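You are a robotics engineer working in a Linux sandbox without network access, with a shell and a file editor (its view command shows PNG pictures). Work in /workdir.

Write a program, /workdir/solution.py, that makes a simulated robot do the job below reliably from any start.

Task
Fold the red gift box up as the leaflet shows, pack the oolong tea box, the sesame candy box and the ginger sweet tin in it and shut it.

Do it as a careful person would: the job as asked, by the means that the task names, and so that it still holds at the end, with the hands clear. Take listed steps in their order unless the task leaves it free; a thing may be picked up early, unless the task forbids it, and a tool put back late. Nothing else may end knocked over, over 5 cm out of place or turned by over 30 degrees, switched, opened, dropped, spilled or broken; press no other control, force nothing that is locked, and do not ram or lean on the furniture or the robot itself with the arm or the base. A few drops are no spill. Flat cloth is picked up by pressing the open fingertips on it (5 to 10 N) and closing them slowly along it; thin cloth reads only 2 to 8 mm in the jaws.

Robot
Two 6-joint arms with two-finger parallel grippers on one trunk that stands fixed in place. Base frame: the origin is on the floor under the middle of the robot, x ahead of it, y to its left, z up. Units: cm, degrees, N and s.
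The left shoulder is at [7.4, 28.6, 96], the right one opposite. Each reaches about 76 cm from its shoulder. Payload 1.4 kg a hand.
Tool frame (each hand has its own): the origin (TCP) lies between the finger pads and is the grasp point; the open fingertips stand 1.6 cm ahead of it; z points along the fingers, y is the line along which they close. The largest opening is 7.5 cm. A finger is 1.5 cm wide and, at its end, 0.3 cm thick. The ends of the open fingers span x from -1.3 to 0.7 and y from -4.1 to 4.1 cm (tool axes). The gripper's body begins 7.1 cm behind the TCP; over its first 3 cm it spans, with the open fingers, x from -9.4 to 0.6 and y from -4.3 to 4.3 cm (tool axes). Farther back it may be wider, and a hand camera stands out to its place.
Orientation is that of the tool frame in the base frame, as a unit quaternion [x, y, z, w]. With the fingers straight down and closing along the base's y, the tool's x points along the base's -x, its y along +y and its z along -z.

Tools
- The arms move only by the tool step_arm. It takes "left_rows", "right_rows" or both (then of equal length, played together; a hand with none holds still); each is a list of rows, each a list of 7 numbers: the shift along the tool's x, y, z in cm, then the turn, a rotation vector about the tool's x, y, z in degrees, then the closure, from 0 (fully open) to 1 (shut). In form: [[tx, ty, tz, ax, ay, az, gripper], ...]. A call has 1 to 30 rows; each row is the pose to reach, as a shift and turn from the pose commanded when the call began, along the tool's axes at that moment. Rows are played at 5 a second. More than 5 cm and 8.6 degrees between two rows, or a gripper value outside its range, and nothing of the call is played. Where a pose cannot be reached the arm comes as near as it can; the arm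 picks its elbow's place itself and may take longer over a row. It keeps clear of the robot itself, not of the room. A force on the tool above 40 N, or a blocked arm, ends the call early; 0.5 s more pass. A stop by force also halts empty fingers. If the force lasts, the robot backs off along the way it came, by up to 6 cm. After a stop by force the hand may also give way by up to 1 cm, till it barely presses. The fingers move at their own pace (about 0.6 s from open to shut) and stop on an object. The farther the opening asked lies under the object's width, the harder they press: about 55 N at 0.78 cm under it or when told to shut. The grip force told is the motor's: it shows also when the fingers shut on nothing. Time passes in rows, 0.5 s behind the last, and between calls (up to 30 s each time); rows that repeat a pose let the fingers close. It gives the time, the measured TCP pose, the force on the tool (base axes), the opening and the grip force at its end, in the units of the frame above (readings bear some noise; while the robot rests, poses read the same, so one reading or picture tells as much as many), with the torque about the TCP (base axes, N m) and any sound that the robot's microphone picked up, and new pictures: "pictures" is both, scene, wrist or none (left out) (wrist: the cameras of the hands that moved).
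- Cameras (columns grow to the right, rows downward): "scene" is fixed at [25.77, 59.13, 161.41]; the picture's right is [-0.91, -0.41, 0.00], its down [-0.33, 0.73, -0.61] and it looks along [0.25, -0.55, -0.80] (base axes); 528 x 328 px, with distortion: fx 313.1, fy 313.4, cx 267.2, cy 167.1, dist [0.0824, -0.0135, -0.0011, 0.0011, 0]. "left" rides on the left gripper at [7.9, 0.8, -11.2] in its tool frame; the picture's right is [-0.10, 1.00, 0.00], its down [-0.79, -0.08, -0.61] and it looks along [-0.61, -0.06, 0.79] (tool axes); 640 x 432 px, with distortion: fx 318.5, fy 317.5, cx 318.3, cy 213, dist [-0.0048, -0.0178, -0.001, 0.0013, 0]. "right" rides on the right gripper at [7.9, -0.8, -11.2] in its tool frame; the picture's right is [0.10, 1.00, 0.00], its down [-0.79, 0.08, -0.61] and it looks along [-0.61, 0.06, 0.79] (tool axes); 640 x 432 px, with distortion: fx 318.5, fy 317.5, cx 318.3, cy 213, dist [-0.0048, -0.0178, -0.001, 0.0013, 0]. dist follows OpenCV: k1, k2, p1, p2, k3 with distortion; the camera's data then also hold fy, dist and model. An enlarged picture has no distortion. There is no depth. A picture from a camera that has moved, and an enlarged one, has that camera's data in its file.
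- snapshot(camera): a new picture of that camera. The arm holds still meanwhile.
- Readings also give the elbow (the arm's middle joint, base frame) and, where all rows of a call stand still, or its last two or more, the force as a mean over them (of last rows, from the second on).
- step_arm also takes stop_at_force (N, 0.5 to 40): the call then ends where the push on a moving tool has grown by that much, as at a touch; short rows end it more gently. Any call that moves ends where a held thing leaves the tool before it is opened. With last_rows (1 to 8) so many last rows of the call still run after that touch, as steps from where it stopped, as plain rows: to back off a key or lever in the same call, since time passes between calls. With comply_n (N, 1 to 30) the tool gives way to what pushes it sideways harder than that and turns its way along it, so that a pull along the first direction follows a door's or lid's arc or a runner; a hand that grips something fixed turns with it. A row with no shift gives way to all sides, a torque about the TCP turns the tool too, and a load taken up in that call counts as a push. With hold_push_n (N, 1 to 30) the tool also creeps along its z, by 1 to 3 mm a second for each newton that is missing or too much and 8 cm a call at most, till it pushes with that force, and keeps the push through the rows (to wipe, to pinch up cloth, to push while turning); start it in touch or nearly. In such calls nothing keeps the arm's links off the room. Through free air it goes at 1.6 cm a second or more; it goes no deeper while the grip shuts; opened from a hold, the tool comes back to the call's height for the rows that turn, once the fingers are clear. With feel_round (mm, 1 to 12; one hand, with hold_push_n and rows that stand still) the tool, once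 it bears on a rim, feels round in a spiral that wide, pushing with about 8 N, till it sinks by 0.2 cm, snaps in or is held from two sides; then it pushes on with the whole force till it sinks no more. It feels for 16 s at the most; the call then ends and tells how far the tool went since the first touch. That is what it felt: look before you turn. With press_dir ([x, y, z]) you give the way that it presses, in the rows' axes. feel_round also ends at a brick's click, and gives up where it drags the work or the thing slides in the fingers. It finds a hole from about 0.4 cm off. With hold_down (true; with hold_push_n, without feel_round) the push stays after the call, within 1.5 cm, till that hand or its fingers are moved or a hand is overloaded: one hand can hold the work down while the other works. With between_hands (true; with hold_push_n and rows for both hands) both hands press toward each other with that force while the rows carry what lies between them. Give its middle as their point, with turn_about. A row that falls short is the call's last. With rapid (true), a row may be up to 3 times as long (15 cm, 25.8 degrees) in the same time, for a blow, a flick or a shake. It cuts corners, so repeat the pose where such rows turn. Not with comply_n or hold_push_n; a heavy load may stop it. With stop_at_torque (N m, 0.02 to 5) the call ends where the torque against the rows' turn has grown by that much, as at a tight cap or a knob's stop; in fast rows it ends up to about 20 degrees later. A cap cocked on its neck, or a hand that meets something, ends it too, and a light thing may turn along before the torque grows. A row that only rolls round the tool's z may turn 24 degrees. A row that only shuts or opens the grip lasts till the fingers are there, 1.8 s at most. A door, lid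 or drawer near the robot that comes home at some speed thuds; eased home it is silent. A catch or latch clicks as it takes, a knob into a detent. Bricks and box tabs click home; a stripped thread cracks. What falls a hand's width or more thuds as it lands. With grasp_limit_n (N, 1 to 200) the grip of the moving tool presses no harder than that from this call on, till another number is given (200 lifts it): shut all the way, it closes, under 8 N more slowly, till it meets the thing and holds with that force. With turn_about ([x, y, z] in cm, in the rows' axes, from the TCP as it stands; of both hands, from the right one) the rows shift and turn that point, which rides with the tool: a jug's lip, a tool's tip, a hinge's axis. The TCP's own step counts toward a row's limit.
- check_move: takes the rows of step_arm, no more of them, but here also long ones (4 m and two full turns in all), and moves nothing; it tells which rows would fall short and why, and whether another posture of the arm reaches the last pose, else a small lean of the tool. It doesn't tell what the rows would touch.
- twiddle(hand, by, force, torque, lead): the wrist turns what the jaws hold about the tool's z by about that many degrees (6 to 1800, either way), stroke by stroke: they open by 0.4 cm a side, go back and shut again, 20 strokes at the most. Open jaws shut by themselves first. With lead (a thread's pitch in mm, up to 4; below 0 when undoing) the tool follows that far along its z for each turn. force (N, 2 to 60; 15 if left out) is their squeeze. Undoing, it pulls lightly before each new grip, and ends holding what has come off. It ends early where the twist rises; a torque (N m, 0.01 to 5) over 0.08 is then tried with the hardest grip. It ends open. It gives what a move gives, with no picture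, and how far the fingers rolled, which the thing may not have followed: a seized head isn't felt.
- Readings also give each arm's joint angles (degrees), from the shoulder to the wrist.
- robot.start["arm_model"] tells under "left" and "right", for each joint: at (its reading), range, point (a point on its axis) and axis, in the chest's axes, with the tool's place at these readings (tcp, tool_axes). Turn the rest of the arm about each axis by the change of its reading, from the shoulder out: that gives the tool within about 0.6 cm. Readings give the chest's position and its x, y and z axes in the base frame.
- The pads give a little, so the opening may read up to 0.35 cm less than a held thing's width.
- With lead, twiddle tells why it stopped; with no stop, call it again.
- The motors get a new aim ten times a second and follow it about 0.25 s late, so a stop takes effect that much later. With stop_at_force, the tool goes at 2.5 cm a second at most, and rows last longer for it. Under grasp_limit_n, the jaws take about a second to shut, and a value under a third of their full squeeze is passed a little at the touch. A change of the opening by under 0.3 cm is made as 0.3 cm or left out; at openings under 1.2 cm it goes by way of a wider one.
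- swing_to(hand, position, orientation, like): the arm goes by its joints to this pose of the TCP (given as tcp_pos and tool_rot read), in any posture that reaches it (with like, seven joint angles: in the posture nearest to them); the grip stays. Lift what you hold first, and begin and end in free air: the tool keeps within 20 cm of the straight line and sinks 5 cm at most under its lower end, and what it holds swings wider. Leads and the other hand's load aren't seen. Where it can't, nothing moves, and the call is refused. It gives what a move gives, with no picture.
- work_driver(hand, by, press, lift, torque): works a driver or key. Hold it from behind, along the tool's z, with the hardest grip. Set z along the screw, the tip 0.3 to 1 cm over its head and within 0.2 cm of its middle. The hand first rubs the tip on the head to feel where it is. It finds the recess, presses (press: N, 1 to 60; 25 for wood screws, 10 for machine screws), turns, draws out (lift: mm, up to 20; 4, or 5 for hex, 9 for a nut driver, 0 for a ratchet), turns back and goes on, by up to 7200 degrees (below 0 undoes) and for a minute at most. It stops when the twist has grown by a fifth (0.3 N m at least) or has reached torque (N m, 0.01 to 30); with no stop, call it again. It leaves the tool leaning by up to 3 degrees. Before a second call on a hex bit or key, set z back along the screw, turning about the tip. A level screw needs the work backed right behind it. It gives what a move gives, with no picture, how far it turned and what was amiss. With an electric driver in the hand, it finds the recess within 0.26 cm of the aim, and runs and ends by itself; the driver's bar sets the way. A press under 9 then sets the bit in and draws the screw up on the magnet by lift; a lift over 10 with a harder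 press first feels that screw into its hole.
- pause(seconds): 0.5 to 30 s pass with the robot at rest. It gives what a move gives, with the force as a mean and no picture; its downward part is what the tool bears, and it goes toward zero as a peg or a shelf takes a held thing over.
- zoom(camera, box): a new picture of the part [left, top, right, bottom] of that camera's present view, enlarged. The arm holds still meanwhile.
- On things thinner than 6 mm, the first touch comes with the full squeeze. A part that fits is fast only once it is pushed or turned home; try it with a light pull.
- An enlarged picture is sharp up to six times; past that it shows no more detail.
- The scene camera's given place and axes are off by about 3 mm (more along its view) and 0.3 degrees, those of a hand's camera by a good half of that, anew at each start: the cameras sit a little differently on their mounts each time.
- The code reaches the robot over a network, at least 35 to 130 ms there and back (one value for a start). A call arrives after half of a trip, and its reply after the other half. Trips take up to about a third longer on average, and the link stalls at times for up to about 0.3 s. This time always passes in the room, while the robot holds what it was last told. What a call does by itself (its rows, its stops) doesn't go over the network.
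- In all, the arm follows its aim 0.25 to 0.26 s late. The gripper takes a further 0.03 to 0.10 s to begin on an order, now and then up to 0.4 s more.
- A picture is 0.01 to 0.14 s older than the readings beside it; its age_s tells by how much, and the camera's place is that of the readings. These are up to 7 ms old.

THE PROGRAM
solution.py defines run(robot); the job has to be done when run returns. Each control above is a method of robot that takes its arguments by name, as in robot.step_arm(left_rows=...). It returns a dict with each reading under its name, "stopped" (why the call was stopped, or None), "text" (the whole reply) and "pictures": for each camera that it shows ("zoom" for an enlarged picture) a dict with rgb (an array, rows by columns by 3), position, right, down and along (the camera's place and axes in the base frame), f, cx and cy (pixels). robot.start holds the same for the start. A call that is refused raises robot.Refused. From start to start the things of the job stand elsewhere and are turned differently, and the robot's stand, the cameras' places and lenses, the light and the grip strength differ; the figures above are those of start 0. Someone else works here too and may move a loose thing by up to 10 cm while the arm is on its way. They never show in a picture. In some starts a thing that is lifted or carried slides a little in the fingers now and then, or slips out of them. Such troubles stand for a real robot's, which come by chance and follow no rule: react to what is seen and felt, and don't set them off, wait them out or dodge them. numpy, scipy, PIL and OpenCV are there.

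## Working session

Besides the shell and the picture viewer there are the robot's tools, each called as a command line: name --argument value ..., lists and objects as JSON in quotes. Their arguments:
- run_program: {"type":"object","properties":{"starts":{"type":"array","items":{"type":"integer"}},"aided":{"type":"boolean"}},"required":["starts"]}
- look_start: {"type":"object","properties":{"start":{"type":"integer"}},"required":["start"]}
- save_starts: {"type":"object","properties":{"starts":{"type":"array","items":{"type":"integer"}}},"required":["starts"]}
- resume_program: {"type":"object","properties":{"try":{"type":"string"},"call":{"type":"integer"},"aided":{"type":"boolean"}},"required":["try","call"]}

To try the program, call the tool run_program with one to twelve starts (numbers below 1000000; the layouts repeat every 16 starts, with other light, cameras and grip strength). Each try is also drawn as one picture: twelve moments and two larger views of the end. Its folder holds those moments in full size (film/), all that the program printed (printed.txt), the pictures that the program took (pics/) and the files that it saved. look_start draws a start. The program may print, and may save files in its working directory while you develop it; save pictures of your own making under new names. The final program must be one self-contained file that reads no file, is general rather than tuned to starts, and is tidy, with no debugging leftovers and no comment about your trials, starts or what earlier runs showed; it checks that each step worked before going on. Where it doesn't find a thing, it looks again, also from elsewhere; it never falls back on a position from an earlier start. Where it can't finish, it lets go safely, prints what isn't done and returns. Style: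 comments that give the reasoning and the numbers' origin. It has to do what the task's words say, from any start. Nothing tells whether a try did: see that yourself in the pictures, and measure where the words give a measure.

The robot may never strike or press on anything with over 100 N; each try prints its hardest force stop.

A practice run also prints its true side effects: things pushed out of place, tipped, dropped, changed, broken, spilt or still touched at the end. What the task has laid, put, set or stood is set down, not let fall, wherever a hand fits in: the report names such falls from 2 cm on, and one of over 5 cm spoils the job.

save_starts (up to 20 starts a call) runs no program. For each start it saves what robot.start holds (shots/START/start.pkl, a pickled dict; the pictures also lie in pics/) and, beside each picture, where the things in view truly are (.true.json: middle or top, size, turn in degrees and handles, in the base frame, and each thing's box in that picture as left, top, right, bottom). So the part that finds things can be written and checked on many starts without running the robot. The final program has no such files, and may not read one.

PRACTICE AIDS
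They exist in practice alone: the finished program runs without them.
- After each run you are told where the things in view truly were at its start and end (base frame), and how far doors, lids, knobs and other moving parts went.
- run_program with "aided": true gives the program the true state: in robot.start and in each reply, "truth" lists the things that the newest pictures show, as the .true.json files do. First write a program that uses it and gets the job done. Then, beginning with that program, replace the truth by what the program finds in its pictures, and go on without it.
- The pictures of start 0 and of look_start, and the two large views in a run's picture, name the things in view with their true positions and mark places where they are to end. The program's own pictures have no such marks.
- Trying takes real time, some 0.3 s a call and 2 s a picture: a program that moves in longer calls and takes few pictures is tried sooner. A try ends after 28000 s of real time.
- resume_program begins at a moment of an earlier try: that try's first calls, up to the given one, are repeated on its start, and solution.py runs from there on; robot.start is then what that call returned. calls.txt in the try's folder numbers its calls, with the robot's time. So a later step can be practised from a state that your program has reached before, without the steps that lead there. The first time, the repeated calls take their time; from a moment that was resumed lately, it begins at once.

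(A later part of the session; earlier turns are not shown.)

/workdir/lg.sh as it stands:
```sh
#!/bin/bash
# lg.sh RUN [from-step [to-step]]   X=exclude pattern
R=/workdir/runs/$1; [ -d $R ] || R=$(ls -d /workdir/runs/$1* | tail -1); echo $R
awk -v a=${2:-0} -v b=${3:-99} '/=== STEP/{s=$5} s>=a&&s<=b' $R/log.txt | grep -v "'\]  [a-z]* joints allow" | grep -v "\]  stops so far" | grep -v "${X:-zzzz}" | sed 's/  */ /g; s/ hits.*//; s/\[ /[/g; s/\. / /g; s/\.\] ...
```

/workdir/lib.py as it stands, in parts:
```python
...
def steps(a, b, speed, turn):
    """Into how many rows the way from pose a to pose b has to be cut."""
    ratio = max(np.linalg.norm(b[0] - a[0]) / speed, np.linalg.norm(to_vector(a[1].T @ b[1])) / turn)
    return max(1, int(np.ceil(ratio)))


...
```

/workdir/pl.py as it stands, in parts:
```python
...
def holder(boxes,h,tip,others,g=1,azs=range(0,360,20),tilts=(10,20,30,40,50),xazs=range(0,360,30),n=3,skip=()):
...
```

```bash
cd /workdir && X='learn' N=400 W=190 ./lg.sh 076_start0 2 2 | grep -A60 'turn_page' | grep -v 'turn_page' | head -75
```

```text
136  go leave_floor:1300 r tip [-5 -2.9 9.7] goal [-5 -3 10] F [2.1 2.7 -0.1] w 0.00
138  go fold_back:1426 l tip [-7 17.4 5.4] goal [-6.4 18 6 ] F [0.9 2.4 -1.1] w 0.00
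140  go fold_back:1427 r tip [-5 -10.2 3.3] goal [-5.5 -9.3 3.9] F [-3.3 -2.3 1 ] w 0.00
143  see fold_back:1427 [45.4 12.9 2 ]
145  go set_backstop:1378 r tip [-5.1 -8.1 1.7] goal [-5 -7.9 1.5] F [-2.9 -1.6 2.5] w 0.00
146  go set_backstop:1378 r tip [-5 -6.9 0.5] goal [-5 -6.9 0.6] F [-1.1 -0.1 1.1] w 0.00
147  go set_backstop:1379 r tip [-5.3 -7 -0.5] goal [-5 -6.7 0 ] F [-0.7 -4.1 14 ] w 0.00
148  go fold_back:1430 l tip [-4.9 11.4 2.7] goal [-5 11.3 2.5] F [0.9 1.2 1 ] w 0.00
149  go push_back_wall:1385 l tip [-5.2 10.5 3.7] goal [-5 10.7 3.7] F [-0.7 0.4 0.2] w 0.00
150  [45.4 12.8 2 ] 0
151  go push_back_wall:1385 l tip [-5.3 9.8 4.3] goal [-5 10.2 4.3] F [1.7 2.6 -2.5] w 0.00
152  go push_back_wall:1385 l tip [-5.2 9.1 4.7] goal [-5 9.5 4.6] F [2.5 2 -1.4] w 0.00
153  back=48 [45.6 12.1 4 ] 2
154  go push_back_wall:1385 l tip [-5.1 8.6 4.9] goal [-5 8.8 4.9] F [1.9 1.4 -2.2] w 0.00
155  go push_back_wall:1385 l tip [-5.1 7.9 5.2] goal [-5 8.1 5.1] F [2.7 1.6 -1.3] w 0.00
156  back=52 [45.6 12 3 ] 5
157  go push_back_wall:1385 l tip [-5.1 6.9 5.1] goal [-5 7.2 5.1] F [2.8 1.7 -0.7] w 0.00
158  go push_back_wall:1385 l tip [-5 6.5 4.7] goal [-5 6.4 5.1] F [-1.2 0.7 0 ] w 0.00
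159  back=57 [45.7 11.9 3 ] 8
160  go push_back_wall:1385 l tip [-5.1 5.8 4.8] goal [-5 5.7 5 ] F [2.3 2.1 -1.5] w 0.00
161  go push_back_wall:1385 l tip [-4.9 4.6 5.1] goal [-5 4.8 4.9] F [-0.3 2.3 -0.2] w 0.00
162  front=76 back=56 [45.8 11.5 2 ] 19
163  go push_back_wall:1385 l tip [-5.2 4 4.6] goal [-5 3.9 4.7] F [-2.9 4 0.9] w 0.00
164  go push_back_wall:1385 l tip [-5.1 4.1 3.9] goal [-5 3 4.3] F [1.7 5.7 2 ] w 0.00
165  front=78 back=68 [45.9 11.5 1 ] 18
168  see push_back_wall:1388 [45.9 11.5 1 ] tilt 17 front=78 back=68
169  go push_back_wall:1385 l tip [-4.3 9.1 5.2] goal [-5 8.8 4.9] F [-2.6 -1 1.3] w 0.00
170  back=49 [46.2 11.7 -0 ] 7
171  go push_back_wall:1385 l tip [-4.6 8.3 5.1] goal [-5 8.1 5.1] F [2.8 1.9 -1.4] w 0.00
172  go push_back_wall:1385 l tip [-5 7.2 5.2] goal [-5 7.2 5.1] F [3 2.8 -1.1] w 0.00
173  back=57 [46.1 11.6 1 ] 10
174  go push_back_wall:1385 l tip [-5.1 6.6 4.7] goal [-5 6.4 5.1] F [0.7 3.4 -0.3] w 0.00
175  go push_back_wall:1385 l tip [-5.4 5.6 4.7] goal [-5 5.7 5 ] F [-0.5 3.9 0.1] w 0.00
176  back=53 [46.1 11.3 1 ] 19
177  go push_back_wall:1385 l tip [-4.9 4.8 5.3] goal [-5 4.8 4.9] F [-0.5 8.9 2 ] w 0.00
178  go push_back_wall:1385 l tip [-4.8 4.6 4.6] goal [-5 3.9 4.7] F [-1.3 10 4.6] w 0.00
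179  front=84 back=63 [46.5 10.9 -2 ] 22
180  go push_back_wall:1385 l tip [-4.8 4.8 3.7] goal [-5 3 4.3] F [-1.1 13.2 4.2] w 0.00
183  see push_back_wall:1388 [46.5 11.1 -2 ] tilt 18 front=84 back=70
184  go push_back_wall:1385 l tip [-4.8 7.2 6 ] goal [-5 8.6 5 ] F [-3.5 -1.1 -0.1] w 0.00
185  back=47 [46.8 11 -2 ] 16
186  go push_back_wall:1385 l tip [-5 7.4 5.4] goal [-5 7.9 5.1] F [1.8 2.2 0.1] w 0.00
187  go push_back_wall:1385 l tip [-5.1 7.1 5.1] goal [-5 7.2 5.1] F [1.4 1.4 -1.1] w 0.00
188  back=48 [46.7 11.2 -2 ] 13
189  go push_back_wall:1385 l tip [-5.1 6.4 4.8] goal [-5 6.4 5.1] F [-0.1 1.8 -0.8] w 0.00
190  go push_back_wall:1385 l tip [-5.2 5.5 4.8] goal [-5 5.7 5 ] F [1.3 3.5 -0.3] w 0.00
191  back=52 [46.7 11 -2 ] 20
192  go push_back_wall:1385 l tip [-4.9 4.9 5.2] goal [-5 4.8 4.9] F [0.7 9.2 2.7] w 0.00
193  go push_back_wall:1385 l tip [-4.5 5 4.5] goal [-5 3.9 4.7] F [2.3 11.3 2.8] w 0.00
194  back=66 [47.1 10.6 -5 ] 19
195  go push_back_wall:1385 l tip [-4.5 5.1 3.5] goal [-5 3 4.3] F [-2.1 13.4 5.6] w 0.00
198  see push_back_wall:1388 [47.1 10.8 -5 ] tilt 15 back=73
199  go fold_back:1441 l tip [-5.1 14.8 9.6] goal [-5 14.7 10.1] F [-2.8 -2.5 -0.6] w 0.00
200  go fold_back:1443 r tip [-5.1 -12.9 5.8] goal [-5 -13 6] F [1.2 1.4 -0.9] w 0.00
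203  see fold_back:1445 [47.2 11.3 -4 ] back=47
204  go fold_back:1426 l tip [-6.9 17.2 5.8] goal [-6.4 18 6.2] F [0.1 -1.9 0.6] w 0.00
205  go fold_back:1427 r tip [-5.3 -10.2 3.3] goal [-5.6 -9.8 3.6] F [-1.1 -1.4 1.9] w 0.00
208  see fold_back:1427 [47.2 11.3 -4 ]
210  go set_backstop:1378 r tip [-5.1 -8 1.8] goal [-5 -7.9 1.5] F [-1.4 -0.8 1.5] w 0.00
211  go set_backstop:1378 r tip [-5.1 -6.9 0.6] goal [-5 -6.9 0.6] F [-2 -0.9 1.6] w 0.00
```

```bash
cd /workdir && X='learn' N=400 W=190 ./lg.sh 076_start6 4 4 | grep -v 'go lift_side' | head -62;  X='learn' N=400 W=190 ./lg.sh 076_start15 4 4 | grep -v 'go lift_side' | head -62
```

```text
/workdir/runs/076_start6
379  === STEP 4 end_wall right real 1144
380  go press:1134 l tip [-5.7 -7 3.3] goal [-4.8 -6.2 3.6] F [-2.9 -2.3 11.4] w 0.21
384  see lift_side:1603 [43.8 23.2 -84 ]
405  see lift_side:1615 [43.8 23.2 -84 ] Router=-0 Rwalltop=0 Rinner=40
406  go stand_back_wall:1627 r tip [17.8 13.4 15 ] goal [18.6 13.1 14.3] F [-2 6 -0.4] w 0.00
409  see stand_back_wall:1627 [43.8 23.2 -84 ]
410  go stand_back_wall:1628 r tip [13.6 13.7 13.1] goal [13 13.2 12.3] F [1.1 -1 0 ] w 0.00
411  go stand_back_wall:1629 r tip [14.3 10.5 11.1] goal [13 11.4 13.1] F [5.5 -6.2 -0.1] w 0.00
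412  go stand_back_wall:1629 r tip [14.2 10.4 12.5] goal [13 10.5 13.5] F [-0.6 7.1 -0.5] w 0.00
413  go stand_back_wall:1629 r tip [13.9 9.8 13.3] goal [13 9.5 13.7] F [5.4 0.7 -2.2] w 0.00
414  go stand_back_wall:1629 r tip [13.9 8.9 13.3] goal [13 8.7 13.9] F [6 -2.8 -2.7] w 0.00
415  go stand_back_wall:1631 r tip [17.8 12 15.2] goal [18 11.8 15.5] F [-1.4 1.6 1.2] w 0.00
418  see stand_back_wall:1632 [44 23.4 -83 ] back=85 lid=-14~
419  go roll_side:1661 r tip [25.6 -2.1 4.4] goal [25.4 0.7 4.4] F [0.4 -3.3 0.7] w 0.00
420  [44 23.3 -83 ] 0
423  see roll_side:1661 [44 23.3 -83 ]
424  go roll_side:1662 r tip [24.2 -1.8 3.6] goal [24.1 -2 3.3] F [0.7 -1.1 1.2] w 0.00
425  [44 23.3 -83 ] 0
426  go roll_side:1662 r tip [22.5 -2.2 2.3] goal [22.5 -2 2.5] F [0.9 -2.6 0.2] w 0.00
427  go roll_side:1667 r tip [20.3 -1.9 4.5] goal [21 -2 4.1] F [0.9 1.1 -1.9] w 0.00
428  Router=7 Rwalltop=4 Rinner=55 [44 23.3 -83 ] 0
429  go roll_side:1667 r tip [19.9 -1.9 4.8] goal [20.2 -2 4.7] F [1.1 -0 -0.2] w 0.00
430  go roll_side:1667 r tip [19.4 -1.9 5 ] goal [19.4 -2 5.2] F [1.7 -0.5 -0.2] w 0.00
431  Router=8 Rwalltop=6 Rinner=67 [44 23.3 -83 ] 0
432  go roll_side:1667 r tip [18.2 -1.8 6.8] goal [18.1 -2 7 ] F [1.9 -3.4 1.5] w 0.00
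433  go roll_side:1667 r tip [16.7 -2.3 8.1] goal [16.7 -2 8.3] F [1.4 -0.5 -0.1] w 0.00
434  Router=10 Rwalltop=10 Rinner=90 [44 23.3 -83 ] 0
435  go roll_side:1667 r tip [14.6 -2.5 9.1] goal [15 -2 9.4] F [0.3 -0.6 -0.3] w 0.00
436  go roll_side:1667 r tip [13.3 -2.2 9.8] goal [13.1 -2 10.1] F [1.6 -1.3 0.1] w 0.00
437  Rinner=44 [44 23.3 -83 ] 0
438  go roll_side:1667 r tip [11.2 -2 10.9] goal [11.2 -2 10.4] F [3.3 -3.4 0.4] w 0.00
439  go roll_side:1667 r tip [9.6 -2.2 10.1] goal [9.2 -2 10.4] F [2.4 -3 -0.6] w 0.00
440  Rinner=44 [44 23.3 -83 ] 0
441  go roll_side:1667 r tip [7.8 -2.1 9.5] goal [7.3 -2 10 ] F [2.3 -2.3 -0.1] w 0.00
444  see roll_side:1668 [44 23.3 -83 ] Router=0 Rwalltop=-1 Rinner=44
445  go end_wall:1753 r tip [10 -5.4 16 ] goal [10.2 -5.5 16.3] F [-0.6 1.4 0.5] w 0.00
448  see end_wall:1754 [44 23.3 -83 ] Router=0 Rwalltop=22~ Rinner=65~
449  go stand_back_wall:1627 r tip [18.1 11.6 15.5] goal [19 11.7 14.9] F [3.4 -7.2 -0.7] w 0.00
452  see stand_back_wall:1627 [44 23.3 -83 ] Rinner=44
453  go stand_back_wall:1628 r tip [13.8 12.1 14 ] goal [13 11.9 12.9] F [1.6 -0.3 1.2] w 0.00
454  go stand_back_wall:1629 r tip [13.9 10.5 13.9] goal [13 10 13.6] F [-1.2 7.2 2 ] w 0.00
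455  go stand_back_wall:1629 r tip [14.3 9.4 12.4] goal [13 9.7 13.7] F [6 -5.5 -0.7] w 0.00
456  go stand_back_wall:1629 r tip [14.3 9.2 12.5] goal [13 9.4 13.7] F [7.2 -4.8 -0.9] w 0.00
457  go stand_back_wall:1629 r tip [14.1 8.6 12.9] goal [13 8.7 13.9] F [3 5.1 -0.7] w 0.00
458  go stand_back_wall:1631 r tip [17.9 11.8 15.3] goal [18 11.7 15.5] F [-0.7 2 0.7] w 0.00
461  see stand_back_wall:1632 [44.1 23.4 -83 ] back=87 lid=-14~
462  go roll_side:1661 r tip [23.3 -2.2 7.2] goal [23.2 0.1 7.3] F [0.2 -2.7 1.1] w 0.00
463  Rwalltop=-1 [44.1 23.3 -83 ] 0
466  see roll_side:1661 [44.1 23.3 -83 ] Rwalltop=-1
467  go roll_side:1662 r tip [22 -1.9 6.1] goal [22.1 -2 5.8] F [0.1 1.1 1 ] w 0.00
468  [44.1 23.3 -83 ] 0
469  go roll_side:1662 r tip [21.1 -2.2 4.2] goal [21 -2 4.3] F [1 -2.8 1.4] w 0.00
470  go roll_side:1667 r tip [18.3 -2.3 5.1] goal [19.2 -2 4.9] F [-0.1 1.4 -0.5] w 0.00
471  [44.1 23.3 -83 ] 0
472  go roll_side:1667 r tip [18.1 -1.8 5.3] goal [18.4 -2 5 ] F [0.8 -2.9 0.5] w 0.00
473  go roll_side:1667 r tip [17.7 -2 4.7] goal [17.7 -2 4.9] F [-0.4 2.5 -0.7] w 0.00
474  [44.1 23.3 -83 ] 0
475  go roll_side:1667 r tip [16.7 -2.3 5.7] goal [16.6 -2 6.3] F [0.1 -1.1 -0.2] w 0.00
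476  go roll_side:1667 r tip [15.5 -2.3 6.8] goal [15.3 -2 7.4] F [1.7 -2.3 0.5] w 0.00
477  [44.1 23.3 -83 ] 0
478  go roll_side:1667 r tip [14.2 -2.2 7.7] goal [13.8 -2 8.2] F [-0.1 0.4 -0.9] w 0.00
/workdir/runs/076_start15
415  === STEP 4 end_wall right real 1034
416  go press:1134 l tip [-5.9 -7.1 3.3] goal [-5.7 -6.4 3.6] F [2.1 -1.5 10.7] w 0.22
420  see lift_side:1603 [43.7 22.9 -88 ]
441  see lift_side:1615 [43.8 23.5 -87 ] Router=-0 Rwalltop=3 Rinner=44
442  go stand_back_wall:1627 r tip [18.1 12.7 14.6] goal [17.7 12.9 14.8] F [1.2 -2.3 0.3] w 0.00
445  see stand_back_wall:1627 [43.8 23.5 -87 ]
446  go stand_back_wall:1628 r tip [13.6 13 12.8] goal [13 13 12.4] F [-0.1 2.1 0.8] w 0.00
447  go stand_back_wall:1629 r tip [13.7 11 12.8] goal [13 11.2 13.2] F [-1.7 6 0.8] w 0.00
448  go stand_back_wall:1629 r tip [13.8 10.3 12.9] goal [13 10.3 13.5] F [0.1 4.7 1.8] w 0.00
449  go stand_back_wall:1629 r tip [13.6 9.3 13.1] goal [13 9.3 13.8] F [-0.7 5.7 1 ] w 0.00
450  go stand_back_wall:1629 r tip [13.5 8.6 13.5] goal [13 8.6 13.9] F [3.4 1.1 0.2] w 0.00
451  go stand_back_wall:1631 r tip [17.8 11.5 15.3] goal [18 11.6 15.6] F [-3.1 4.3 0.8] w 0.00
454  see stand_back_wall:1632 [43.9 23.7 -86 ] back=87 lid=-13~
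455  go roll_side:1661 r tip [24.9 -2 5.6] goal [24.7 -0.9 4.8] F [-1.4 -1.3 0.7] w 0.00
456  [43.9 23.7 -86 ] 0
459  see roll_side:1661 [43.9 23.7 -86 ]
460  go roll_side:1662 r tip [23.7 -2.2 4.4] goal [23.6 -2 4.1] F [1.3 -1.4 1 ] w 0.00
461  go roll_side:1662 r tip [22.4 -1.8 3.1] goal [22.1 -2 3.1] F [1 0.4 0.9] w 0.00
462  [43.9 23.7 -86 ] 0
463  go roll_side:1667 r tip [19.7 -2 4.9] goal [20.5 -2 4.4] F [0.2 3.2 -2.8] w 0.00
464  go roll_side:1667 r tip [19.3 -2 5.2] goal [19.6 -2 4.9] F [0.6 2 -0.2] w 0.00
465  Router=6 Rwalltop=7 Rinner=59 [43.9 23.7 -86 ] 0
466  go roll_side:1667 r tip [18.8 -1.9 5.2] goal [18.8 -2 5.2] F [0.3 1.4 -0.5] w 0.00
467  go roll_side:1667 r tip [17.9 -2.1 6.1] goal [17.6 -2 6.8] F [2.4 -1.4 -1.1] w 0.00
468  Router=10 Rwalltop=10 Rinner=69 [43.9 23.7 -86 ] 0
469  go roll_side:1667 r tip [16.4 -2.2 7.8] goal [16.2 -2 8.1] F [3.7 -2 0.3] w 0.00
470  go roll_side:1667 r tip [14.3 -2.3 8.9] goal [14.5 -2 9.1] F [1.2 -1.6 -0.2] w 0.00
471  [43.9 23.7 -86 ] 0
472  go roll_side:1667 r tip [12.9 -2.2 9.4] goal [12.8 -2 9.7] F [0.3 -1.2 -1.1] w 0.00
473  go roll_side:1667 r tip [11.2 -2.1 10.2] goal [10.9 -2 10 ] F [1.8 -1.7 -0.2] w 0.00
474  [43.9 23.7 -86 ] 0
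475  go roll_side:1667 r tip [9.5 -2.1 9.6] goal [9 -2 9.9] F [-0.6 1.6 -0.9] w 0.00
476  go roll_side:1667 r tip [7.5 -2 8.9] goal [7.2 -1.9 9.4] F [5.5 -5 0.7] w 0.00
477  [43.9 23.6 -86 ] 0
480  see roll_side:1668 [43.9 23.6 -86 ] Router=0 Rwalltop=2 Rinner=46
481  go end_wall:1753 r tip [10.7 -5.4 15.2] goal [10.6 -5.5 15.5] F [-2 1.9 0.6] w 0.00
484  see end_wall:1754 [43.9 23.6 -86 ] Router=35~ Rwalltop=22~ Rinner=46
485  go stand_back_wall:1627 r tip [18 11.4 15.6] goal [17.8 11.6 15.7] F [-3.8 6.3 0.6] w 0.00
488  see stand_back_wall:1627 [43.9 23.6 -86 ]
489  go stand_back_wall:1628 r tip [13.6 11.5 13.7] goal [13 11.4 13.2] F [-1.9 4.9 0.4] w 0.00
490  go stand_back_wall:1629 r tip [13.8 9.2 13.2] goal [13 9.5 13.7] F [-2.2 7.2 1.1] w 0.00
491  go stand_back_wall:1629 r tip [13.7 9.2 13.2] goal [13 9.4 13.8] F [2.7 -0.1 0 ] w 0.00
492  go stand_back_wall:1629 r tip [13.7 9.2 13.2] goal [13 9.3 13.8] F [3.1 -0.7 -1.1] w 0.00
493  go stand_back_wall:1629 r tip [13.6 8.7 13.6] goal [13 8.6 13.9] F [-2.1 7.8 -0.7] w 0.00
494  go stand_back_wall:1631 r tip [17.8 11.6 15.4] goal [18 11.6 15.6] F [-0.8 1.9 -0.5] w 0.00
497  see stand_back_wall:1632 [44 23.7 -86 ] back=87 lid=-13~
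498  go roll_side:1661 r tip [17.6 -1.9 12.4] goal [17.3 -1.4 11.9] F [0.1 1.2 1.5] w 0.00
499  Router=0 Rwalltop=2 [44 23.7 -86 ] 0
502  see roll_side:1661 [44 23.7 -86 ] Router=0 Rwalltop=2
503  go roll_side:1662 r tip [17 -2.2 10.8] goal [16.6 -2 10.8] F [1.2 -2.1 0.3] w 0.00
504  go roll_side:1662 r tip [16.5 -2.1 9.8] goal [16.5 -2 9.7] F [1.5 -2.9 1.5] w 0.00
505  [44 23.7 -86 ] 0
506  go roll_side:1667 r tip [13.9 -2.4 9.4] goal [14.7 -2 9 ] F [0.8 -2.3 0.5] w 0.00
507  go roll_side:1667 r tip [13.8 -2 8.6] goal [14.1 -2 8.6] F [0.3 -0.1 1.2] w 0.00
508  [44 23.7 -86 ] 0
509  go roll_side:1667 r tip [13.7 -2 8 ] goal [13.6 -2 8.1] F [-0.7 1.7 0.4] w 0.00
510  go roll_side:1667 r tip [12.5 -2.4 7.8] goal [12.2 -2 8.6] F [2.3 -1.1 0.1] w 0.00
511  [44 23.7 -86 ] 0
512  go roll_side:1667 r tip [11 -1.9 8.2] goal [10.5 -2 8.8] F [2.9 -3.4 0.3] w 0.00
513  go roll_side:1667 r tip [9.4 -2 8 ] goal [8.9 -1.7 8.6] F [4.8 -3.2 0.1] w 0.00
514  [44 23.7 -86 ] 0
```

```bash
cd /workdir && grep -n "^def " f4.py; awk '/^def (roll|side_pose|sp|side_tip)/,/^def click/' f4.py | head -70
```

```text
1:def upright(b,h):
8:def side_names(h):return [h+x for x in(' outer wall',' wall top',' inner wall')]
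9:def side_pt(b,h,a,p,r,z=-.15):
11:def side_hold(b,h):
13:def side_lift(b,h):
26:def side_roll(b,h,grip):
39:def side_click(b,h):
55:def side(b,h,grip):
```

```bash
cd /workdir && sed -n 9,54p f4.py; ls runs | grep -E "^06[4-7]"; grep -h "roll" runs/067*/log.txt 2>/dev/null | head -40 | cut -c1-200
```

```text
def side_pt(b,h,a,p,r,z=-.15):
    n=side_names(h);t=min(p/2,13)+max(0,p-103);return on_panel(b,n[2],[-SIDES[h]*(17.8+r),0,z],dict(zip(n,(a,t,p-t))))
def side_hold(b,h):
    s=-SIDES[h];hold(b,OTHER[h],[-2.5*s,.2],ori(90-30*s,37+2*s,270),20)
def side_lift(b,h):
    s=-SIDES[h];n=side_names(h);b.skip=NAMES;RL=ori(90+90*s,10,270);off=fing(RL,[-s,0,0]);Y=-2;L=lambda x,z,F=(0,0):b.at([s*x,Y,z],RL,0,off,[-s*F[0],0,F[1]])
    rep=lambda t:log(t,b.A(*n),b.tip(h,off),b.force(h).round(0),b.trim[h].round(1))
    b.fly(**{h:L(26,7)});b.look(h,tag='side');b.do(h,L(25.8,2),L(25.6,.1),L(25.6,.1,(0,-3)),v=1.5);b.look(h);z0=b.tip(h,off)[2]
    b.do(h,L(24.55,z0,(4,-3)),L(24.55,z0,(9,-3)),v=.6);b.look(h);rep('pushed')
    def E(c,N):
        d=V(-s*cos(c),0,-sin(c));R=RX(min(c/2,24))@ori(90+90*s,np.interp(c,[0,50,95],[10,15,0]),270)
        return b.at(V(s*17.45,Y,z0)-np.interp(c,[45,85],[7,6.2])*d,R,0,off,N*d+min(3,c/5)*V(-s*sin(c),0,cos(c)))
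    b.do(h,*[E(a,9) for a in(0,2,4,7,10,15)],v=.4)
    for A in((20,25,30),(35,40,45),(52,59,66),(74,82,90),(98,)):
        b.track(h,*[E(a,np.interp(a,[45,80],[8,2])) for a in A],v=.6,along=True if A[0]<70 else None);b.snap(h);rep(A[-1])
    b.wait(8);b.relax(h);b.do(h,E(80,0),E(60,0),L(25,6),L(26,9),v=1.5,pictures='wrist');rep('set');b.look(h)
    if sum(b.A(*n))<10 and not b.dry:b.dump();raise SystemExit
def side_roll(b,h,grip):
    s=-SIDES[h];n=side_names(h);a0,t0,i0=b.A(*n);b.skip=NAMES
    def G(a,t,i,r=4.2,g=0,dn=0):
        c=a+t+i;R=RX(np.interp(c,[40,140,240],[15,33,38]))@ori(90+90*s,np.interp(c,[35,75,105,140,175,230],[58,50,35,20,0,-5]),270)
        P=on_panel(b,n[2],[s*(17.8+r),np.interp(c,[150,240],[-2,-.5]),-.25-dn],dict(zip(n,(a,t,i))));P[2]=max(P[2],.7)
        return b.at(P,R,g,fing(R,[s,0,0],g))
    rep=lambda t:log(t,b.A(*n),b.A('front wall','back wall',h+' front ear',h+' back ear'),b.tip(h,fing(b.box.R.T@b.pose(h)[1],[s,0,0],b.g[h])),b.trim[h].round(0))
    b.travel(h,G(a0,t0,i0,8,1,3));b.look(h,tag='roll');b.track(h,G(a0,t0,i0,6,1,2.2),G(a0,t0,i0,4.2,1,1.2),v=1.5);b.snap(h);rep('in')
    b.track(h,G(a0,t0,i0+3,4.1,1,.3),*[G(*x,4.1,1) for x in((2,5,52),(5,7,64),(9,9,76),(15,10,86)) if x[2]>i0+8],v=1.5);b.snap(h);rep('fold')
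    b.track(h,*[G(*x,4.1,1) for x in((26,10,90),(38,10,91),(50,10,92))],v=1.5);b.snap(h);rep('rise')
    b.do(h,*[G(50,10,92,4.1,g) for g in(.8,.6,.4,.2,0)],v=1);b.track(h,G(62,10,92),G(74,10,92),G(86,10,94),v=1.5);b.snap(h);rep('up')
    if b.A(n[0])[0]<60 and not b.dry:b.dump();raise SystemExit
    h=='right' and grip.stand();b.track(h,*[G(90,11,i) for i in(104,116,128,136)],v=.7,w=4);b.snap(h);rep('down')
def side_click(b,h):
    s=-SIDES[h];n=side_names(h);b.skip=NAMES
    rep=lambda t:log(t,b.A(*n),b.A('front wall','back wall'),b.tip(h),b.force(h).round(0),b.r[h+'_width'])
    def P(x,y,z,lean,w,F=0):
        g=b.at([s*x,y,z],RX(lean)@ori(0,0,270),1-w/7.5,F=[0,0,-F]);g.on=V(.6,0,-6);return g
    for w,xo,y,z,lean in((5.5,12.5,.5,3.7,42),(3.6,10.6,1.8,3.7,47),(2.2,10.6,2.6,3.5,50)):
        b.track(h,*[P(xo-w/2,y,z,lean,w)]*2,v=.7,grasp_limit_n=40)
    b.relax(h)
    for i in range(4):
        b.do(h,*[P(9.9,2.6,3.3,50,0)]*8,grasp_limit_n=9);b.snap(h);rep('shut')
        if b.r[h+'_width']<1.1 or b.dry:break
    for F,w in((15,0),(22,0),(27,0),(27,1.25),(31,1.25),(35,1.25)):
        heard=b.do(h,*[P(9.9,2.6,2,50,w,F)]*8,v=1)['text'].count('click');b.snap(h);rep('F %d'%F)
        if heard or b.dry and F>30:break
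    b.do(h,P(10,2.6,2.5,50,0),v=.7);b.do(h,*[P(10,2.6,3,50,3.5)]*3,grasp_limit_n=40);b.do(h,P(10,-4,12,40,3.5),pictures='both');b.ang('side');b.guess(dict.fromkeys(n,90))
    if not heard and not b.dry:raise SystemExit
064_start15
065_start15
066_start15
067_start15
  reg roll l 144 / 273 [-0.2  0.1  0.2 -0.   0.6  0.2] sd [0.06 0.11 0.09]
```

```bash
cd /workdir && grep -n "see \|learn" runs/076_start6/log.txt | awk '$2>=379 && $2<=470' | cut -c1-200; python3 pic.py 2 640 076_start6 423 076_start15 459; cat s3_see.py
```

```text
299: 379  563.5 see stroke:1514 [ 43.8  23.2 -84. ]  Rfrontear=94 hits [0, 104]
303: 384  568.5 see lift_side:1603 [ 43.8  23.2 -84. ]   hits [0, 107]
319: 405  599.1 see lift_side:1615 [ 43.8  23.2 -84. ]  Router=-0 Rwalltop=0 Rinner=40 hits [0, 102]
321: 409  602.2 see stand_back_wall:1627 [ 43.8  23.2 -84. ]   hits [0, 83]
328: 418  611.3 see stand_back_wall:1632 [ 44.   23.4 -83. ]  back=85 lid=-14~ hits [0, 81]
331: 423  616.0 see roll_side:1661 [ 44.   23.3 -83. ]   hits [0, 46]
332: 423  616.0   learn roll_side:1661 right hits 46 [ 1.5 -0.4  0.2  0.6 -1.3 -1.8]
351: 444  629.6 see roll_side:1668 [ 44.   23.3 -83. ]  Router=0 Rwalltop=-1 Rinner=44 hits [0, 193]
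352: 444  629.6   learn roll_side:1668 right hits 193 [-0.3  1.1 -0.4 -1.7  0.4  2.4]
354: 448  632.1 see end_wall:1754 [ 44.   23.3 -83. ]  Router=0 Rwalltop=22~ Rinner=65~ hits [0, 168]
356: 452  636.7 see stand_back_wall:1627 [ 44.   23.3 -83. ]  Rinner=44 hits [0, 85]
363: 461  645.1 see stand_back_wall:1632 [ 44.1  23.4 -83. ]  back=87 lid=-14~ hits [0, 84]
366: 466  649.9 see roll_side:1661 [ 44.1  23.3 -83. ]  Rwalltop=-1 hits [0, 73]
367: 466  649.9   learn roll_side:1661 right hits 73 [ 1.4 -0.3  0.5  0.4 -1.3 -0.6]

# -------------------------------------------------------------------------------------- seeing

def border_samples(step=.45):
    """Points along the panels' borders: panel, x, y and outward normal in the flat blank, and
    kind (0 crease, 1 cut edge, 2 edge of a slot)."""
    samples = []
    for i, (name, (_, point, axis, outline, cuts)) in enumerate(PANELS.items()):
        sides = list(zip(outline, outline[1:] + outline[:1]))
        if cuts is None:
            k = 1 if axis[0] else 0
            cut = [(a, b) for a, b in sides if not a[k] == b[k] == point[k]]
        else:
            cut = [side for line in cuts for side in zip(line, line[1:])]
        creases = [(a, b) for a, b in sides if (a, b) not in cut and np.hypot(*np.subtract(a, b)) > 3
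                   and not (a[1] == b[1] < -13 or abs(a[0] + b[0]) > 49)]
        slots = [side for s in SLOTS for side in zip(s, s[1:] + s[:1])] if name == 'floor' else []
        for kind, lines in enumerate((creases, cut, slots)):
            for a, b in lines:
                d = np.subtract(b, a)
                length = np.hypot(*d)
                count = max(1, int(length / step / (1 if kind else 2)))
                samples += [(i, *(a + d * (t + .5) / count), d[1] / length, -d[0] / length, kind) for t in range(count)]
    return np.array(samples)


def hung_on(name):
    return [name] + [x for child in HINGES if PANELS[child][0] == name for x in hung_on(child)]


SAMPLES = border_samples()
SAMPLE_PANEL, SAMPLE_KIND = SAMPLES[:, 0].astype(int), SAMPLES[:, 5]
TURNS_WITH = {name: np.isin(SAMPLE_PANEL, [NAMES.index(x) for x in hung_on(name)]) for name in HINGES}


def border_points(frames):
    """The samples' places in the card's middle, their outward normals and their panels' normals."""
    R = np.array([frames[name][0] for name in NAMES])[SAMPLE_PANEL]
    t = np.array([frames[name][1] for name in NAMES])[SAMPLE_PANEL]
    return (t + np.einsum('nij,nj->ni', R[:, :, :2], SAMPLES[:, 1:3]),
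            np.einsum('nij,nj->ni', R[:, :, :2], SAMPLES[:, 3:5]), R[:, :, 2])


def ray_hits(frames, eye, points):
    """For rays from the eye through the points (at 1): where each panel is met, else inf."""
    hits = np.full((len(NAMES), len(points)), np.inf)
    for i, name in enumerate(NAMES):
        R, t = frames[name]
        start, way = (eye - t) @ R, (points - eye) @ R
        s = -start[2] / np.where(np.abs(way[:, 2]) < 1e-9, 1e-9, way[:, 2])
        edges = np.roll(OUTLINE[name], -1, 0) - OUTLINE[name]
        inward = np.c_[-edges[:, 1], edges[:, 0]]
        inside = ((start[:2] + s[:, None] * way[:, :2]) @ inward.T >= (OUTLINE[name] * inward).sum(1)).all(1)
        hits[i] = np.where(inside & (s > 0), s, np.inf)
    return hits


def project(camera, points):
    d = points - camera['position']
    z = np.maximum(d @ camera['along'], .5)
    x, y = d @ camera['right'] / z, d @ camera['down'] / z
    if camera.get('dist') is not None:
        k1, k2, p1, p2, k3 = camera['dist']
        r2 = np.minimum(x * x + y * y, 2.5)
        k = 1 + r2 * (k1 + r2 * (k2 + r2 * k3))
        x, y = x * k + 2 * p1 * x * y + p2 * (r2 + 2 * x * x), y * k + p1 * (r2 + 2 * y * y) + 2 * p2 * x * y
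    return np.stack([camera['f'] * x + camera['cx'], (camera.get('fy') or camera['f']) * y + camera['cy']], -1)


def sample(image, u):
    return cv2.remap(image, np.float32(u[..., 0]), np.float32(u[..., 1]), cv2.INTER_LINEAR, borderValue=0)


MAP = np.dstack(np.meshgrid(np.arange(0., 91), np.arange(-60., 81), indexing='ij'))    # 1 cm cells


def map_pixels(camera, height=0):
    return project(camera, np.dstack([MAP, np.full(MAP.shape[:2], TABLE + height)]))


def white_balance(picture):
    """The gains that give the table's wood the colour it has in neutral light."""
    colours = sample(picture['rgb'], map_pixels(picture)[35:68, 15:110]).reshape(-1, 3) + 4.
    r, g, b = colours.T
    wood = colours[(r < 1.7 * g) & (g > 1.2 * b) & (g > 50)]
    return np.float32((159, 135, 100) / np.median(wood, 0)) if len(wood) > 50 else np.ones(3, np.float32)


class View:
    """A picture, its colour classes and the error of its camera's place (shift, turn about pivot).

    Classes go by the logarithms of red/green and green/blue, which shade leaves unchanged:
    wood reads (0.17, 0.3), the red card (0.9, 0.1) and the arms (0, 0).
    """

    def __init__(self, picture, gains, pivot=None, error=(0,) * 6, doubt=(1e-3, 1e-3)):
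        self.picture, self.hits = picture, 0
        self.pivot = np.array(picture['position'] if pivot is None else pivot, float)
        self.error, self.prior, self.doubt = np.array(error, float), np.array(error, float), np.repeat(doubt, 3)
        r, g, b = cv2.split((cv2.GaussianBlur(picture['rgb'].astype(np.float32), (0, 0), .6) + 4) * gains)
        self.rg, self.gb = np.log(r / g), np.log(g / b)
        self.red = np.float32((self.rg > .62) & (self.gb < .35 + .3 * (self.rg - .62)))
        self.pale = np.float32((self.rg < .5) & (self.gb > .16) & (g > 38))     # wood, or cut card
        self.wood = np.float32((np.abs(self.rg - .2) < .11) & (np.abs(self.gb - .36) < .13) & (g > 50))
        self.level = g - .42 * r        # about 0 on red card, however it is lit

    def colour(self, name):
        rg, gb = self.rg, self.gb
        return np.float32({'green': (rg < -.25) & (gb > .2), 'yellow': (gb > .8) & (rg > 0) & (rg < .48),
                           'orange': (gb > .7) & (rg > .52) & (rg < .95)}[name])

    def from_above(self, image, height=0):
        return sample(image, map_pixels(self.camera(), height))

    def camera(self):
        R = from_vector(self.error[3:])
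        axes = {k: R @ np.array(self.picture[k]) for k in ('right', 'down', 'along')}
        position = self.pivot + self.error[:3] + R @ (np.array(self.picture['position']) - self.pivot)
        return {**self.picture, **axes, 'position': position}


def best_match(inside, around, polygons, turns):
    """The place (x, y, heading) on the map at which the polygons cover most of `inside` and a
    2 cm rim round them most of `around`, and that sum for each square cm of the polygons."""
    best = (None, -np.inf)
    for turn in turns:
        shape = np.zeros((320, 320), np.uint8)      # drawn four times finer than the map
        for polygon in polygons:
            cv2.fillConvexPoly(shape, np.int32(4 * (polygon @ rot_z(turn)[1::-1, :2].T) + 162), 1)
        shape, wider = (cv2.resize(np.float32(image), (80, 80), interpolation=cv2.INTER_AREA)
                        for image in (shape, cv2.dilate(shape, np.ones((17, 17), np.uint8))))
        score = sum(cv2.filter2D(np.float32(image), -1, kernel, borderType=cv2.BORDER_CONSTANT)
                    for image, kernel in ((inside, shape), (around, wider - shape)))
        score = score[15:70] / shape.sum()          # beyond x = 70 stands the leaflet
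        i, j = np.unravel_index(score.argmax(), score.shape)
        if score[i, j] > best[1]:
            best = vec(*MAP[15 + i, j], turn), score[i, j]
    return best


def visible(frames, camera, shape):
    """The samples that should show as an edge of red: their numbers, places, pixels and normals."""
    middle, out, up = border_points(frames)
    eye = camera['position']
    up = up * np.sign(((eye - middle) * up).sum(1))[:, None]
    P = middle + HALF_CARD * up
    distance = np.linalg.norm(eye - P, axis=1)
    ray = (eye - P) / distance[:, None]
    u = project(camera, P)
    along = project(camera, P + .05 * np.cross(up, out)) - u
    n = np.c_[along[:, 1], -along[:, 0]] / (np.linalg.norm(along, axis=1)[:, None] + 1e-9)
    n *= np.sign(((project(camera, P + .05 * out) - u) * n).sum(1))[:, None]
    i = np.flatnonzero(((P - eye) @ camera['along'] > 4) & (u > 4).all(1) & (u < np.array(shape[1::-1]) - 5).all(1)
                       & ((ray * up).sum(1) > .13))
    pixel, across = distance[i] / camera['f'], n[i, :1] * camera['right'] + n[i, 1:] * camera['down']
    inside = ray_hits(frames, eye, P[i] - 2.5 * pixel[:, None] * across)
    inside[SAMPLE_PANEL[i], np.arange(len(i))] = np.inf
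    cut_face = 2 * HALF_CARD * np.abs((up[i] * across).sum(1)) * ((ray[i] * out[i]).sum(1) > 0)
    outside = ray_hits(frames, eye, P[i] + (cut_face + .1 + 2 * pixel)[:, None] * across).min(0)
    shows_cut = (SAMPLE_KIND[i] == 2) | (SAMPLE_KIND[i] == 1) & (cut_face > 1.5 * pixel)
    i = i[(inside.min(0) > 1) & (np.isinf(outside) | shows_cut & (outside > 1))]
    return i, P[i], u[i], n[i]


def find_edges(view, u, n, reach):
    """Along each normal, how many pixels away red card gives way to wood or to a pale cut edge."""
    s = np.arange(-reach - 3, reach + 3.01, .5)
    line = u[:, None] + n[:, None] * s[None, :, None]
    level, red, pale = (sample(image, line) for image in (view.level, view.red, view.pale))
    pale_beyond = np.maximum(np.maximum(pale[:, 12:], pale[:, 10:-2]), pale[:, 8:-4])
    rise = (level[:, 7:-5] - level[:, 5:-7]) * ((red[:, :-12] > .5) & (pale_beyond > .5))
    s = s[6:-6]
    best = ((.9 * np.minimum(rise, 25) + .1 * rise) * (1 - .5 * np.abs(s) / reach)).argmax(1)
    weight = np.maximum(rise, 0) ** 2 * (np.abs(s - s[best, None]) <= 1.01)
    return (weight * s).sum(1) / (weight.sum(1) + 1e-9), rise[np.arange(len(u)), best] > 5


def refine(box, views, hinges, moved, reaches, prior=None):
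    """Fit the cameras' errors, the box's place and the hinges (name: doubt) to the edges found."""
    def state(b):
        return np.r_[b.place, [b.angles[name] for name in hinges]]

    prior, count = state(prior or box), 3 + len(hinges)
    doubt = np.r_[moved, moved, 3 * moved, list(hinges.values()), np.concatenate([v.doubt for v in views])]
    for reach in reaches:
        frames, rows, offsets = box.frames(), [], []
        for m, view in enumerate(views):
            camera = view.camera()
            i, P, u, n = visible(frames, camera, view.red.shape)
            view.hits = 0
            if not len(i):
                continue
            off, found = find_edges(view, u, n, reach)
            i, P, n, off = i[found], P[found], n[found], off[found]
            view.hits = int((np.abs(off) < 1.5).sum())
            d = P - camera['position']
            z = d @ camera['along']
            across = n[:, :1] * camera['right'] + n[:, 1:] * camera['down']
            slope = camera['f'] / z[:, None] * (across - ((across * d).sum(1) / z)[:, None] * camera['along'])
            J = np.zeros((len(i), len(doubt)))
            J[:, :2], J[:, 2] = slope[:, :2], np.radians(np.cross(P - box.origin, slope)[:, 2])
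            for j, name in enumerate(hinges):
                parent, point, axis = PANELS[name][:3]
                R, t = frames[parent]
                J[:, 3 + j] = np.radians(np.cross(P - t - R @ vec(*point, 0), slope) @ (R @ axis)) * TURNS_WITH[name][i]
            turning = np.radians(np.cross(P - view.pivot - view.error[:3], slope))
            J[:, count + 6 * m:count + 6 * m + 6] = -np.c_[slope, turning]
            # An edge is good to 1.5 pixels and the model to 1.5 mm; creases are less sharp.
            weight = np.where(SAMPLE_KIND[i] > 0, 1, .5) / np.hypot(1.5, .15 * camera['f'] / z)
            rows.append(J * weight[:, None])
            offsets.append(off * weight)
        if not rows:
            return
        J, off = np.vstack(rows), np.concatenate(offsets)
        strayed = np.r_[state(box) - prior, np.concatenate([v.error - v.prior for v in views])]
        step = np.zeros(len(doubt))
        for scale in (reach / 4, reach / 7, reach / 10):
            trust = 1 / (1 + ((off - J @ step) / max(scale, .4)) ** 2)
            step = np.linalg.solve(J.T @ (J * trust[:, None]) + np.diag(doubt ** -2.),
                                   J.T @ (trust * off) - strayed / doubt ** 2)
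        box.place += step[:3]
        for name, change in zip(hinges, step[3:]):
            box.angles[name] += change
        for view, change in zip(views, step[count:].reshape(-1, 6)):
            view.error += change


def register(box, view):
    refine(box.copy(), [view], {}, 1e-3, (36, 24, 16, 10, 6, 4, 3, 3))


def follow(box, views, hinges, moved):
    refine(box, views, hinges, moved, (24, 16, 10, 6, 4, 3, 3))
```

View /workdir/v.png

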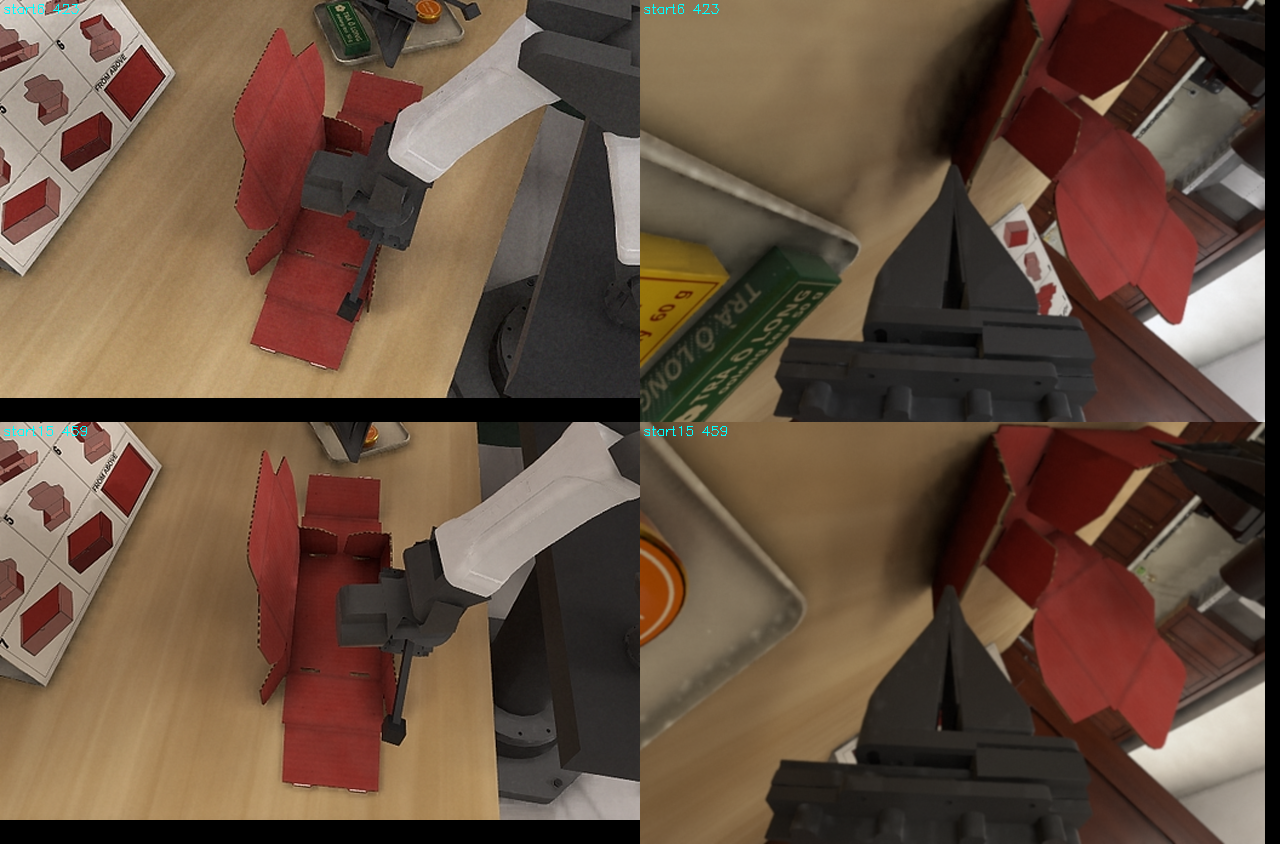

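```bash
cd /workdir
cp s5_fold.py old/s5_076.py; cat t7.py | head -30; sed -n 1,60p dry.py; ls runs/073_start15/pics | head -5; ls runs/067_start15/pics | wc -l;  ls runs/067_start15; df -h /workdir | tail -1
```

```text
import sys,json,pickle
from lib import *
np.set_printoptions(precision=1,suppress=True,linewidth=200)
EDGE=[21.5,16.5,21.5,20.5,22.5,22.5,21.5,22.5,16.5,21.5,17.5,27.5,31.5,21.5,17.5,21.5]
def bot(n):
    class F:pass
    F.start=pickle.load(open(f'/workdir/shots/{n}/start.pkl','rb'));T={}
    for c in('scene','left','right'):
        for t in json.load(open(f'/workdir/shots/{n}/pics/000_{c}.true.json'))['things']:T[t['name']]=t
    b=Bot(F);t=T['red gift box'];tr=T.get('gift tray') or T['sesame candy box'];b.box=Box([*t['centre'][:2],t['yaw']]);b.tray=vec(*tr['centre'][:2],tr['yaw']);b.edge=EDGE[n];b.T=T;return b
def show(b,place,keys):
    b.box.place=vec(*place);print(place,'clear %.1f'%b.clearance(b.box),end=' ')
    for i,(h,g) in enumerate(keys(b)):
        arm=b.arm[h];q,m=arm.solve(*b.aim(h,g));S=arm.spheres(q,g.closure or 0)
        for k,v in(('sl',arm.slack(q)/5-2*m),('tk',trunk_gap(S)+.5),('ty',tray_gap(b.tray,S)+.5)):
            if v<1.5:print('%d%s:%s%.1f'%(i,h[0],k,v),end=' ')
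    print()
if __name__=='__main__':
  for n in(9,3,1):
    b=bot(n);print(n,b.tray)
    for p in((45,13,12),(45,17,0),(47,15,6),(44,19,0),(43,21,-3),(47,17,0)):show(b,p,long_wall_keys)
"""kinematics-only dry run of lib.py: python3 dry.py STARTS"""
import json,pickle,sys,time
import lib
from lib import *
np.set_printoptions(precision=1,suppress=True,linewidth=200)
class Fake:
    class Refused(Exception):pass
    def __init__(s,n):
        s.start=pickle.load(open(f'/workdir/shots/{n}/start.pkl','rb'));T=s.T={}
        for c in('scene','left','right'):
            for t in json.load(open(f'/workdir/shots/{n}/pics/000_{c}.true.json'))['things']:T[t['name']]=t
        s.r=dict(s.start);s.n=s.rows=s.pics=s.t=0;s.told={};s.q={h:np.array(s.r[h+'_joint angles'])[Arm.JOINTS] for h in END};s.g=dict.fromkeys(END,0);s.w=.2
    def step_arm(s,left_rows=None,right_rows=None,**kw):
        b=s.b;rows={h:x for h,x in(('left',left_rows),('right',right_rows)) if x};cmd=dict(b.command);w=np.zeros(6)+99;s.n+=1;F=b.box.frames() if b.box else {}
        n=len(list(rows.values())[0]);assert n<=30;s.t+=n/5+.6
        for i in range(n):
            for h in rows:
                r=np.array(rows[h][i]);p,R=b.command[h];new=(p+R@r[:3],R@from_vector(r[3:6]))
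                assert np.linalg.norm(new[0]-cmd[h][0])<5 and np.linalg.norm(to_vector(new[1].T@cmd[h][1]))<8.6
                cmd[h]=new;s.g[h]=r[6];s.q[h]=b.arm[h].inverse(*new,s.q[h])[0]
            if i%2 and i<n-1:continue
            S={h:b.arm[h].spheres(s.q[h],s.g[h]) for h in END}
            for h in rows:
                a=b.arm[h];free=b.goal[h].raw
                w=np.minimum(w,[s.q[h][2]-14,np.minimum(s.q[h]-a.low,a.high-s.q[h]).min()-3,sphere_gap(S['left'],S['right'])-1,trunk_gap(S[h])-.3,
                   panel_gap(F,S[h])+.3 if free else 9,tray_gap(b.tray,S[h][np.r_[4:10,14:len(S[h])]] if s.packing else S[h])+1.5*s.packing if b.tray is not None else 9])
        if w.min()<0:
            f=sys._getframe(1)
            while f.f_code.co_name in('go','move','park','track','travel','play','approach'):f=f.f_back
            k=f'{f.f_code.co_name}:{f.f_lineno}'+''.join(h[0] for h in rows);s.told[k]=np.minimum(s.told.get(k,99),w)
        s.r=dict(s.r,text='click',stopped=None)
        for h in END:
            p,R=cmd[h];q=s.q[h];g=b.goal.get(h)
            if g is not None and g.force is not None:p,R=g.p,g.R;q=b.arm[h].inverse(p,R,q)[0]
            s.r.update({h+'_tcp_pos':list(p),h+'_tool_rot':list(Rotation.from_matrix(R).as_quat()),h+'_joint angles':list(np.insert(q,2,0)),h+'_width':max(s.w,7.5*(1-s.g[h]))})
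        return s.r
    def pause(s,seconds):s.t+=seconds;return s.r
def main(n):
    F=Fake(n);b=F.b=Bot(F);t=F.T['red gift box'];tr=F.T.get('gift tray') or F.T['sesame candy box'];F.packing=0
    def survey(b):b.park('left','right');b.box=Box([*t['centre'][:2],t['yaw']]);b.tray=vec(*tr['centre'][:2],tr['yaw']);b.edge=[21.5,16.5,21.5,20.5,22.5,22.5,21.5,22.5,16.5,21.5,17.5,27.5,31.5,21.5,17.5,21.5][n]
    def see(*hands,guess=(),moved=1):
        F.pics+=1+len(hands)
        for k,(a,_) in dict(guess).items():b.box.angles[k]={140:150,141:150,120:134}.get(a,a)
        if 'left back ear' in guess and b.angle('back wall')>140:b.box.angles.update({h+' back ear':-63 for h in END})
        if 'tuck flap' in guess and guess['tuck flap'][0]==58:b.box.angles['lid']=-11
    def look(h):F.pics+=1
    def tracks(b,goal):
        T=_t(b,goal);d0,d1=[T['left'][i]-T['right'][i] for i in(1,-2)];a=wrap(np.degrees(np.arctan2(*d1[::-1])-np.arctan2(*d0[::-1])))
        F.next=vec(*T['left'][-2]+rot_z(a)[:2,:2]@(b.box.place[:2]-T['left'][1]),b.box.place[2]+a);return T
    def fb(b):b.box.place=F.next;F.drags+=1;F.pics+=4;return True
    def fi(b,it):x=F.T[it.name];it.place=vec(*x['centre'][:2],74.4,x['yaw']);F.w=it.size[1];F.packing=1
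    F.drags=0;lib.survey=survey;b.see=see;b.look=look;lib.drag_tracks=tracks;lib.find_blank=fb;lib.find_item=fi;lib.fit_item=lambda *a:True;b.view=lambda c:0
    out=[];bp=b.best_place;b.best_place=lambda *a:out.append(bp(*a)) or out[-1];plans=[];lib.plan_grasp=lambda *a:plans.append(_pg(*a)) or plans[-1];t0=time.process_time()
    for what,step,*a in job():
        if step is fold_wing:F.w=.2;F.packing=0
        try:step(b,*a)
        except Stuck as e:print('STUCK',what,e);break
    print(n,'calls',F.n,'pics',F.pics,'t %.0f'%F.t,'cpu %.0f'%(time.process_time()-t0),'drags',F.drags,*out,[tuple(int(x) for x in p) for p in plans])
    print('   ','; '.join(k+' '+' '.join('%s%.1f'%(nm,x) for nm,x in zip(('elbow','limit','arms','trunk','panel','tray'),w) if x<0) for k,w in F.told.items()))
_t=drag_tracks;_pg=plan_grasp
633_left.json
633_left.png
639_scene.json
639_scene.png
642_scene.json
86
boxed.pkl
calls.txt
db.pkl
film
film.png
lears.pkl
leftlift.pkl
log.txt
lside.pkl
moved.pkl
pics
printed.txt
solution.py
states.pkl
/dev/vda        252G  3.8G   78G   5% /
```

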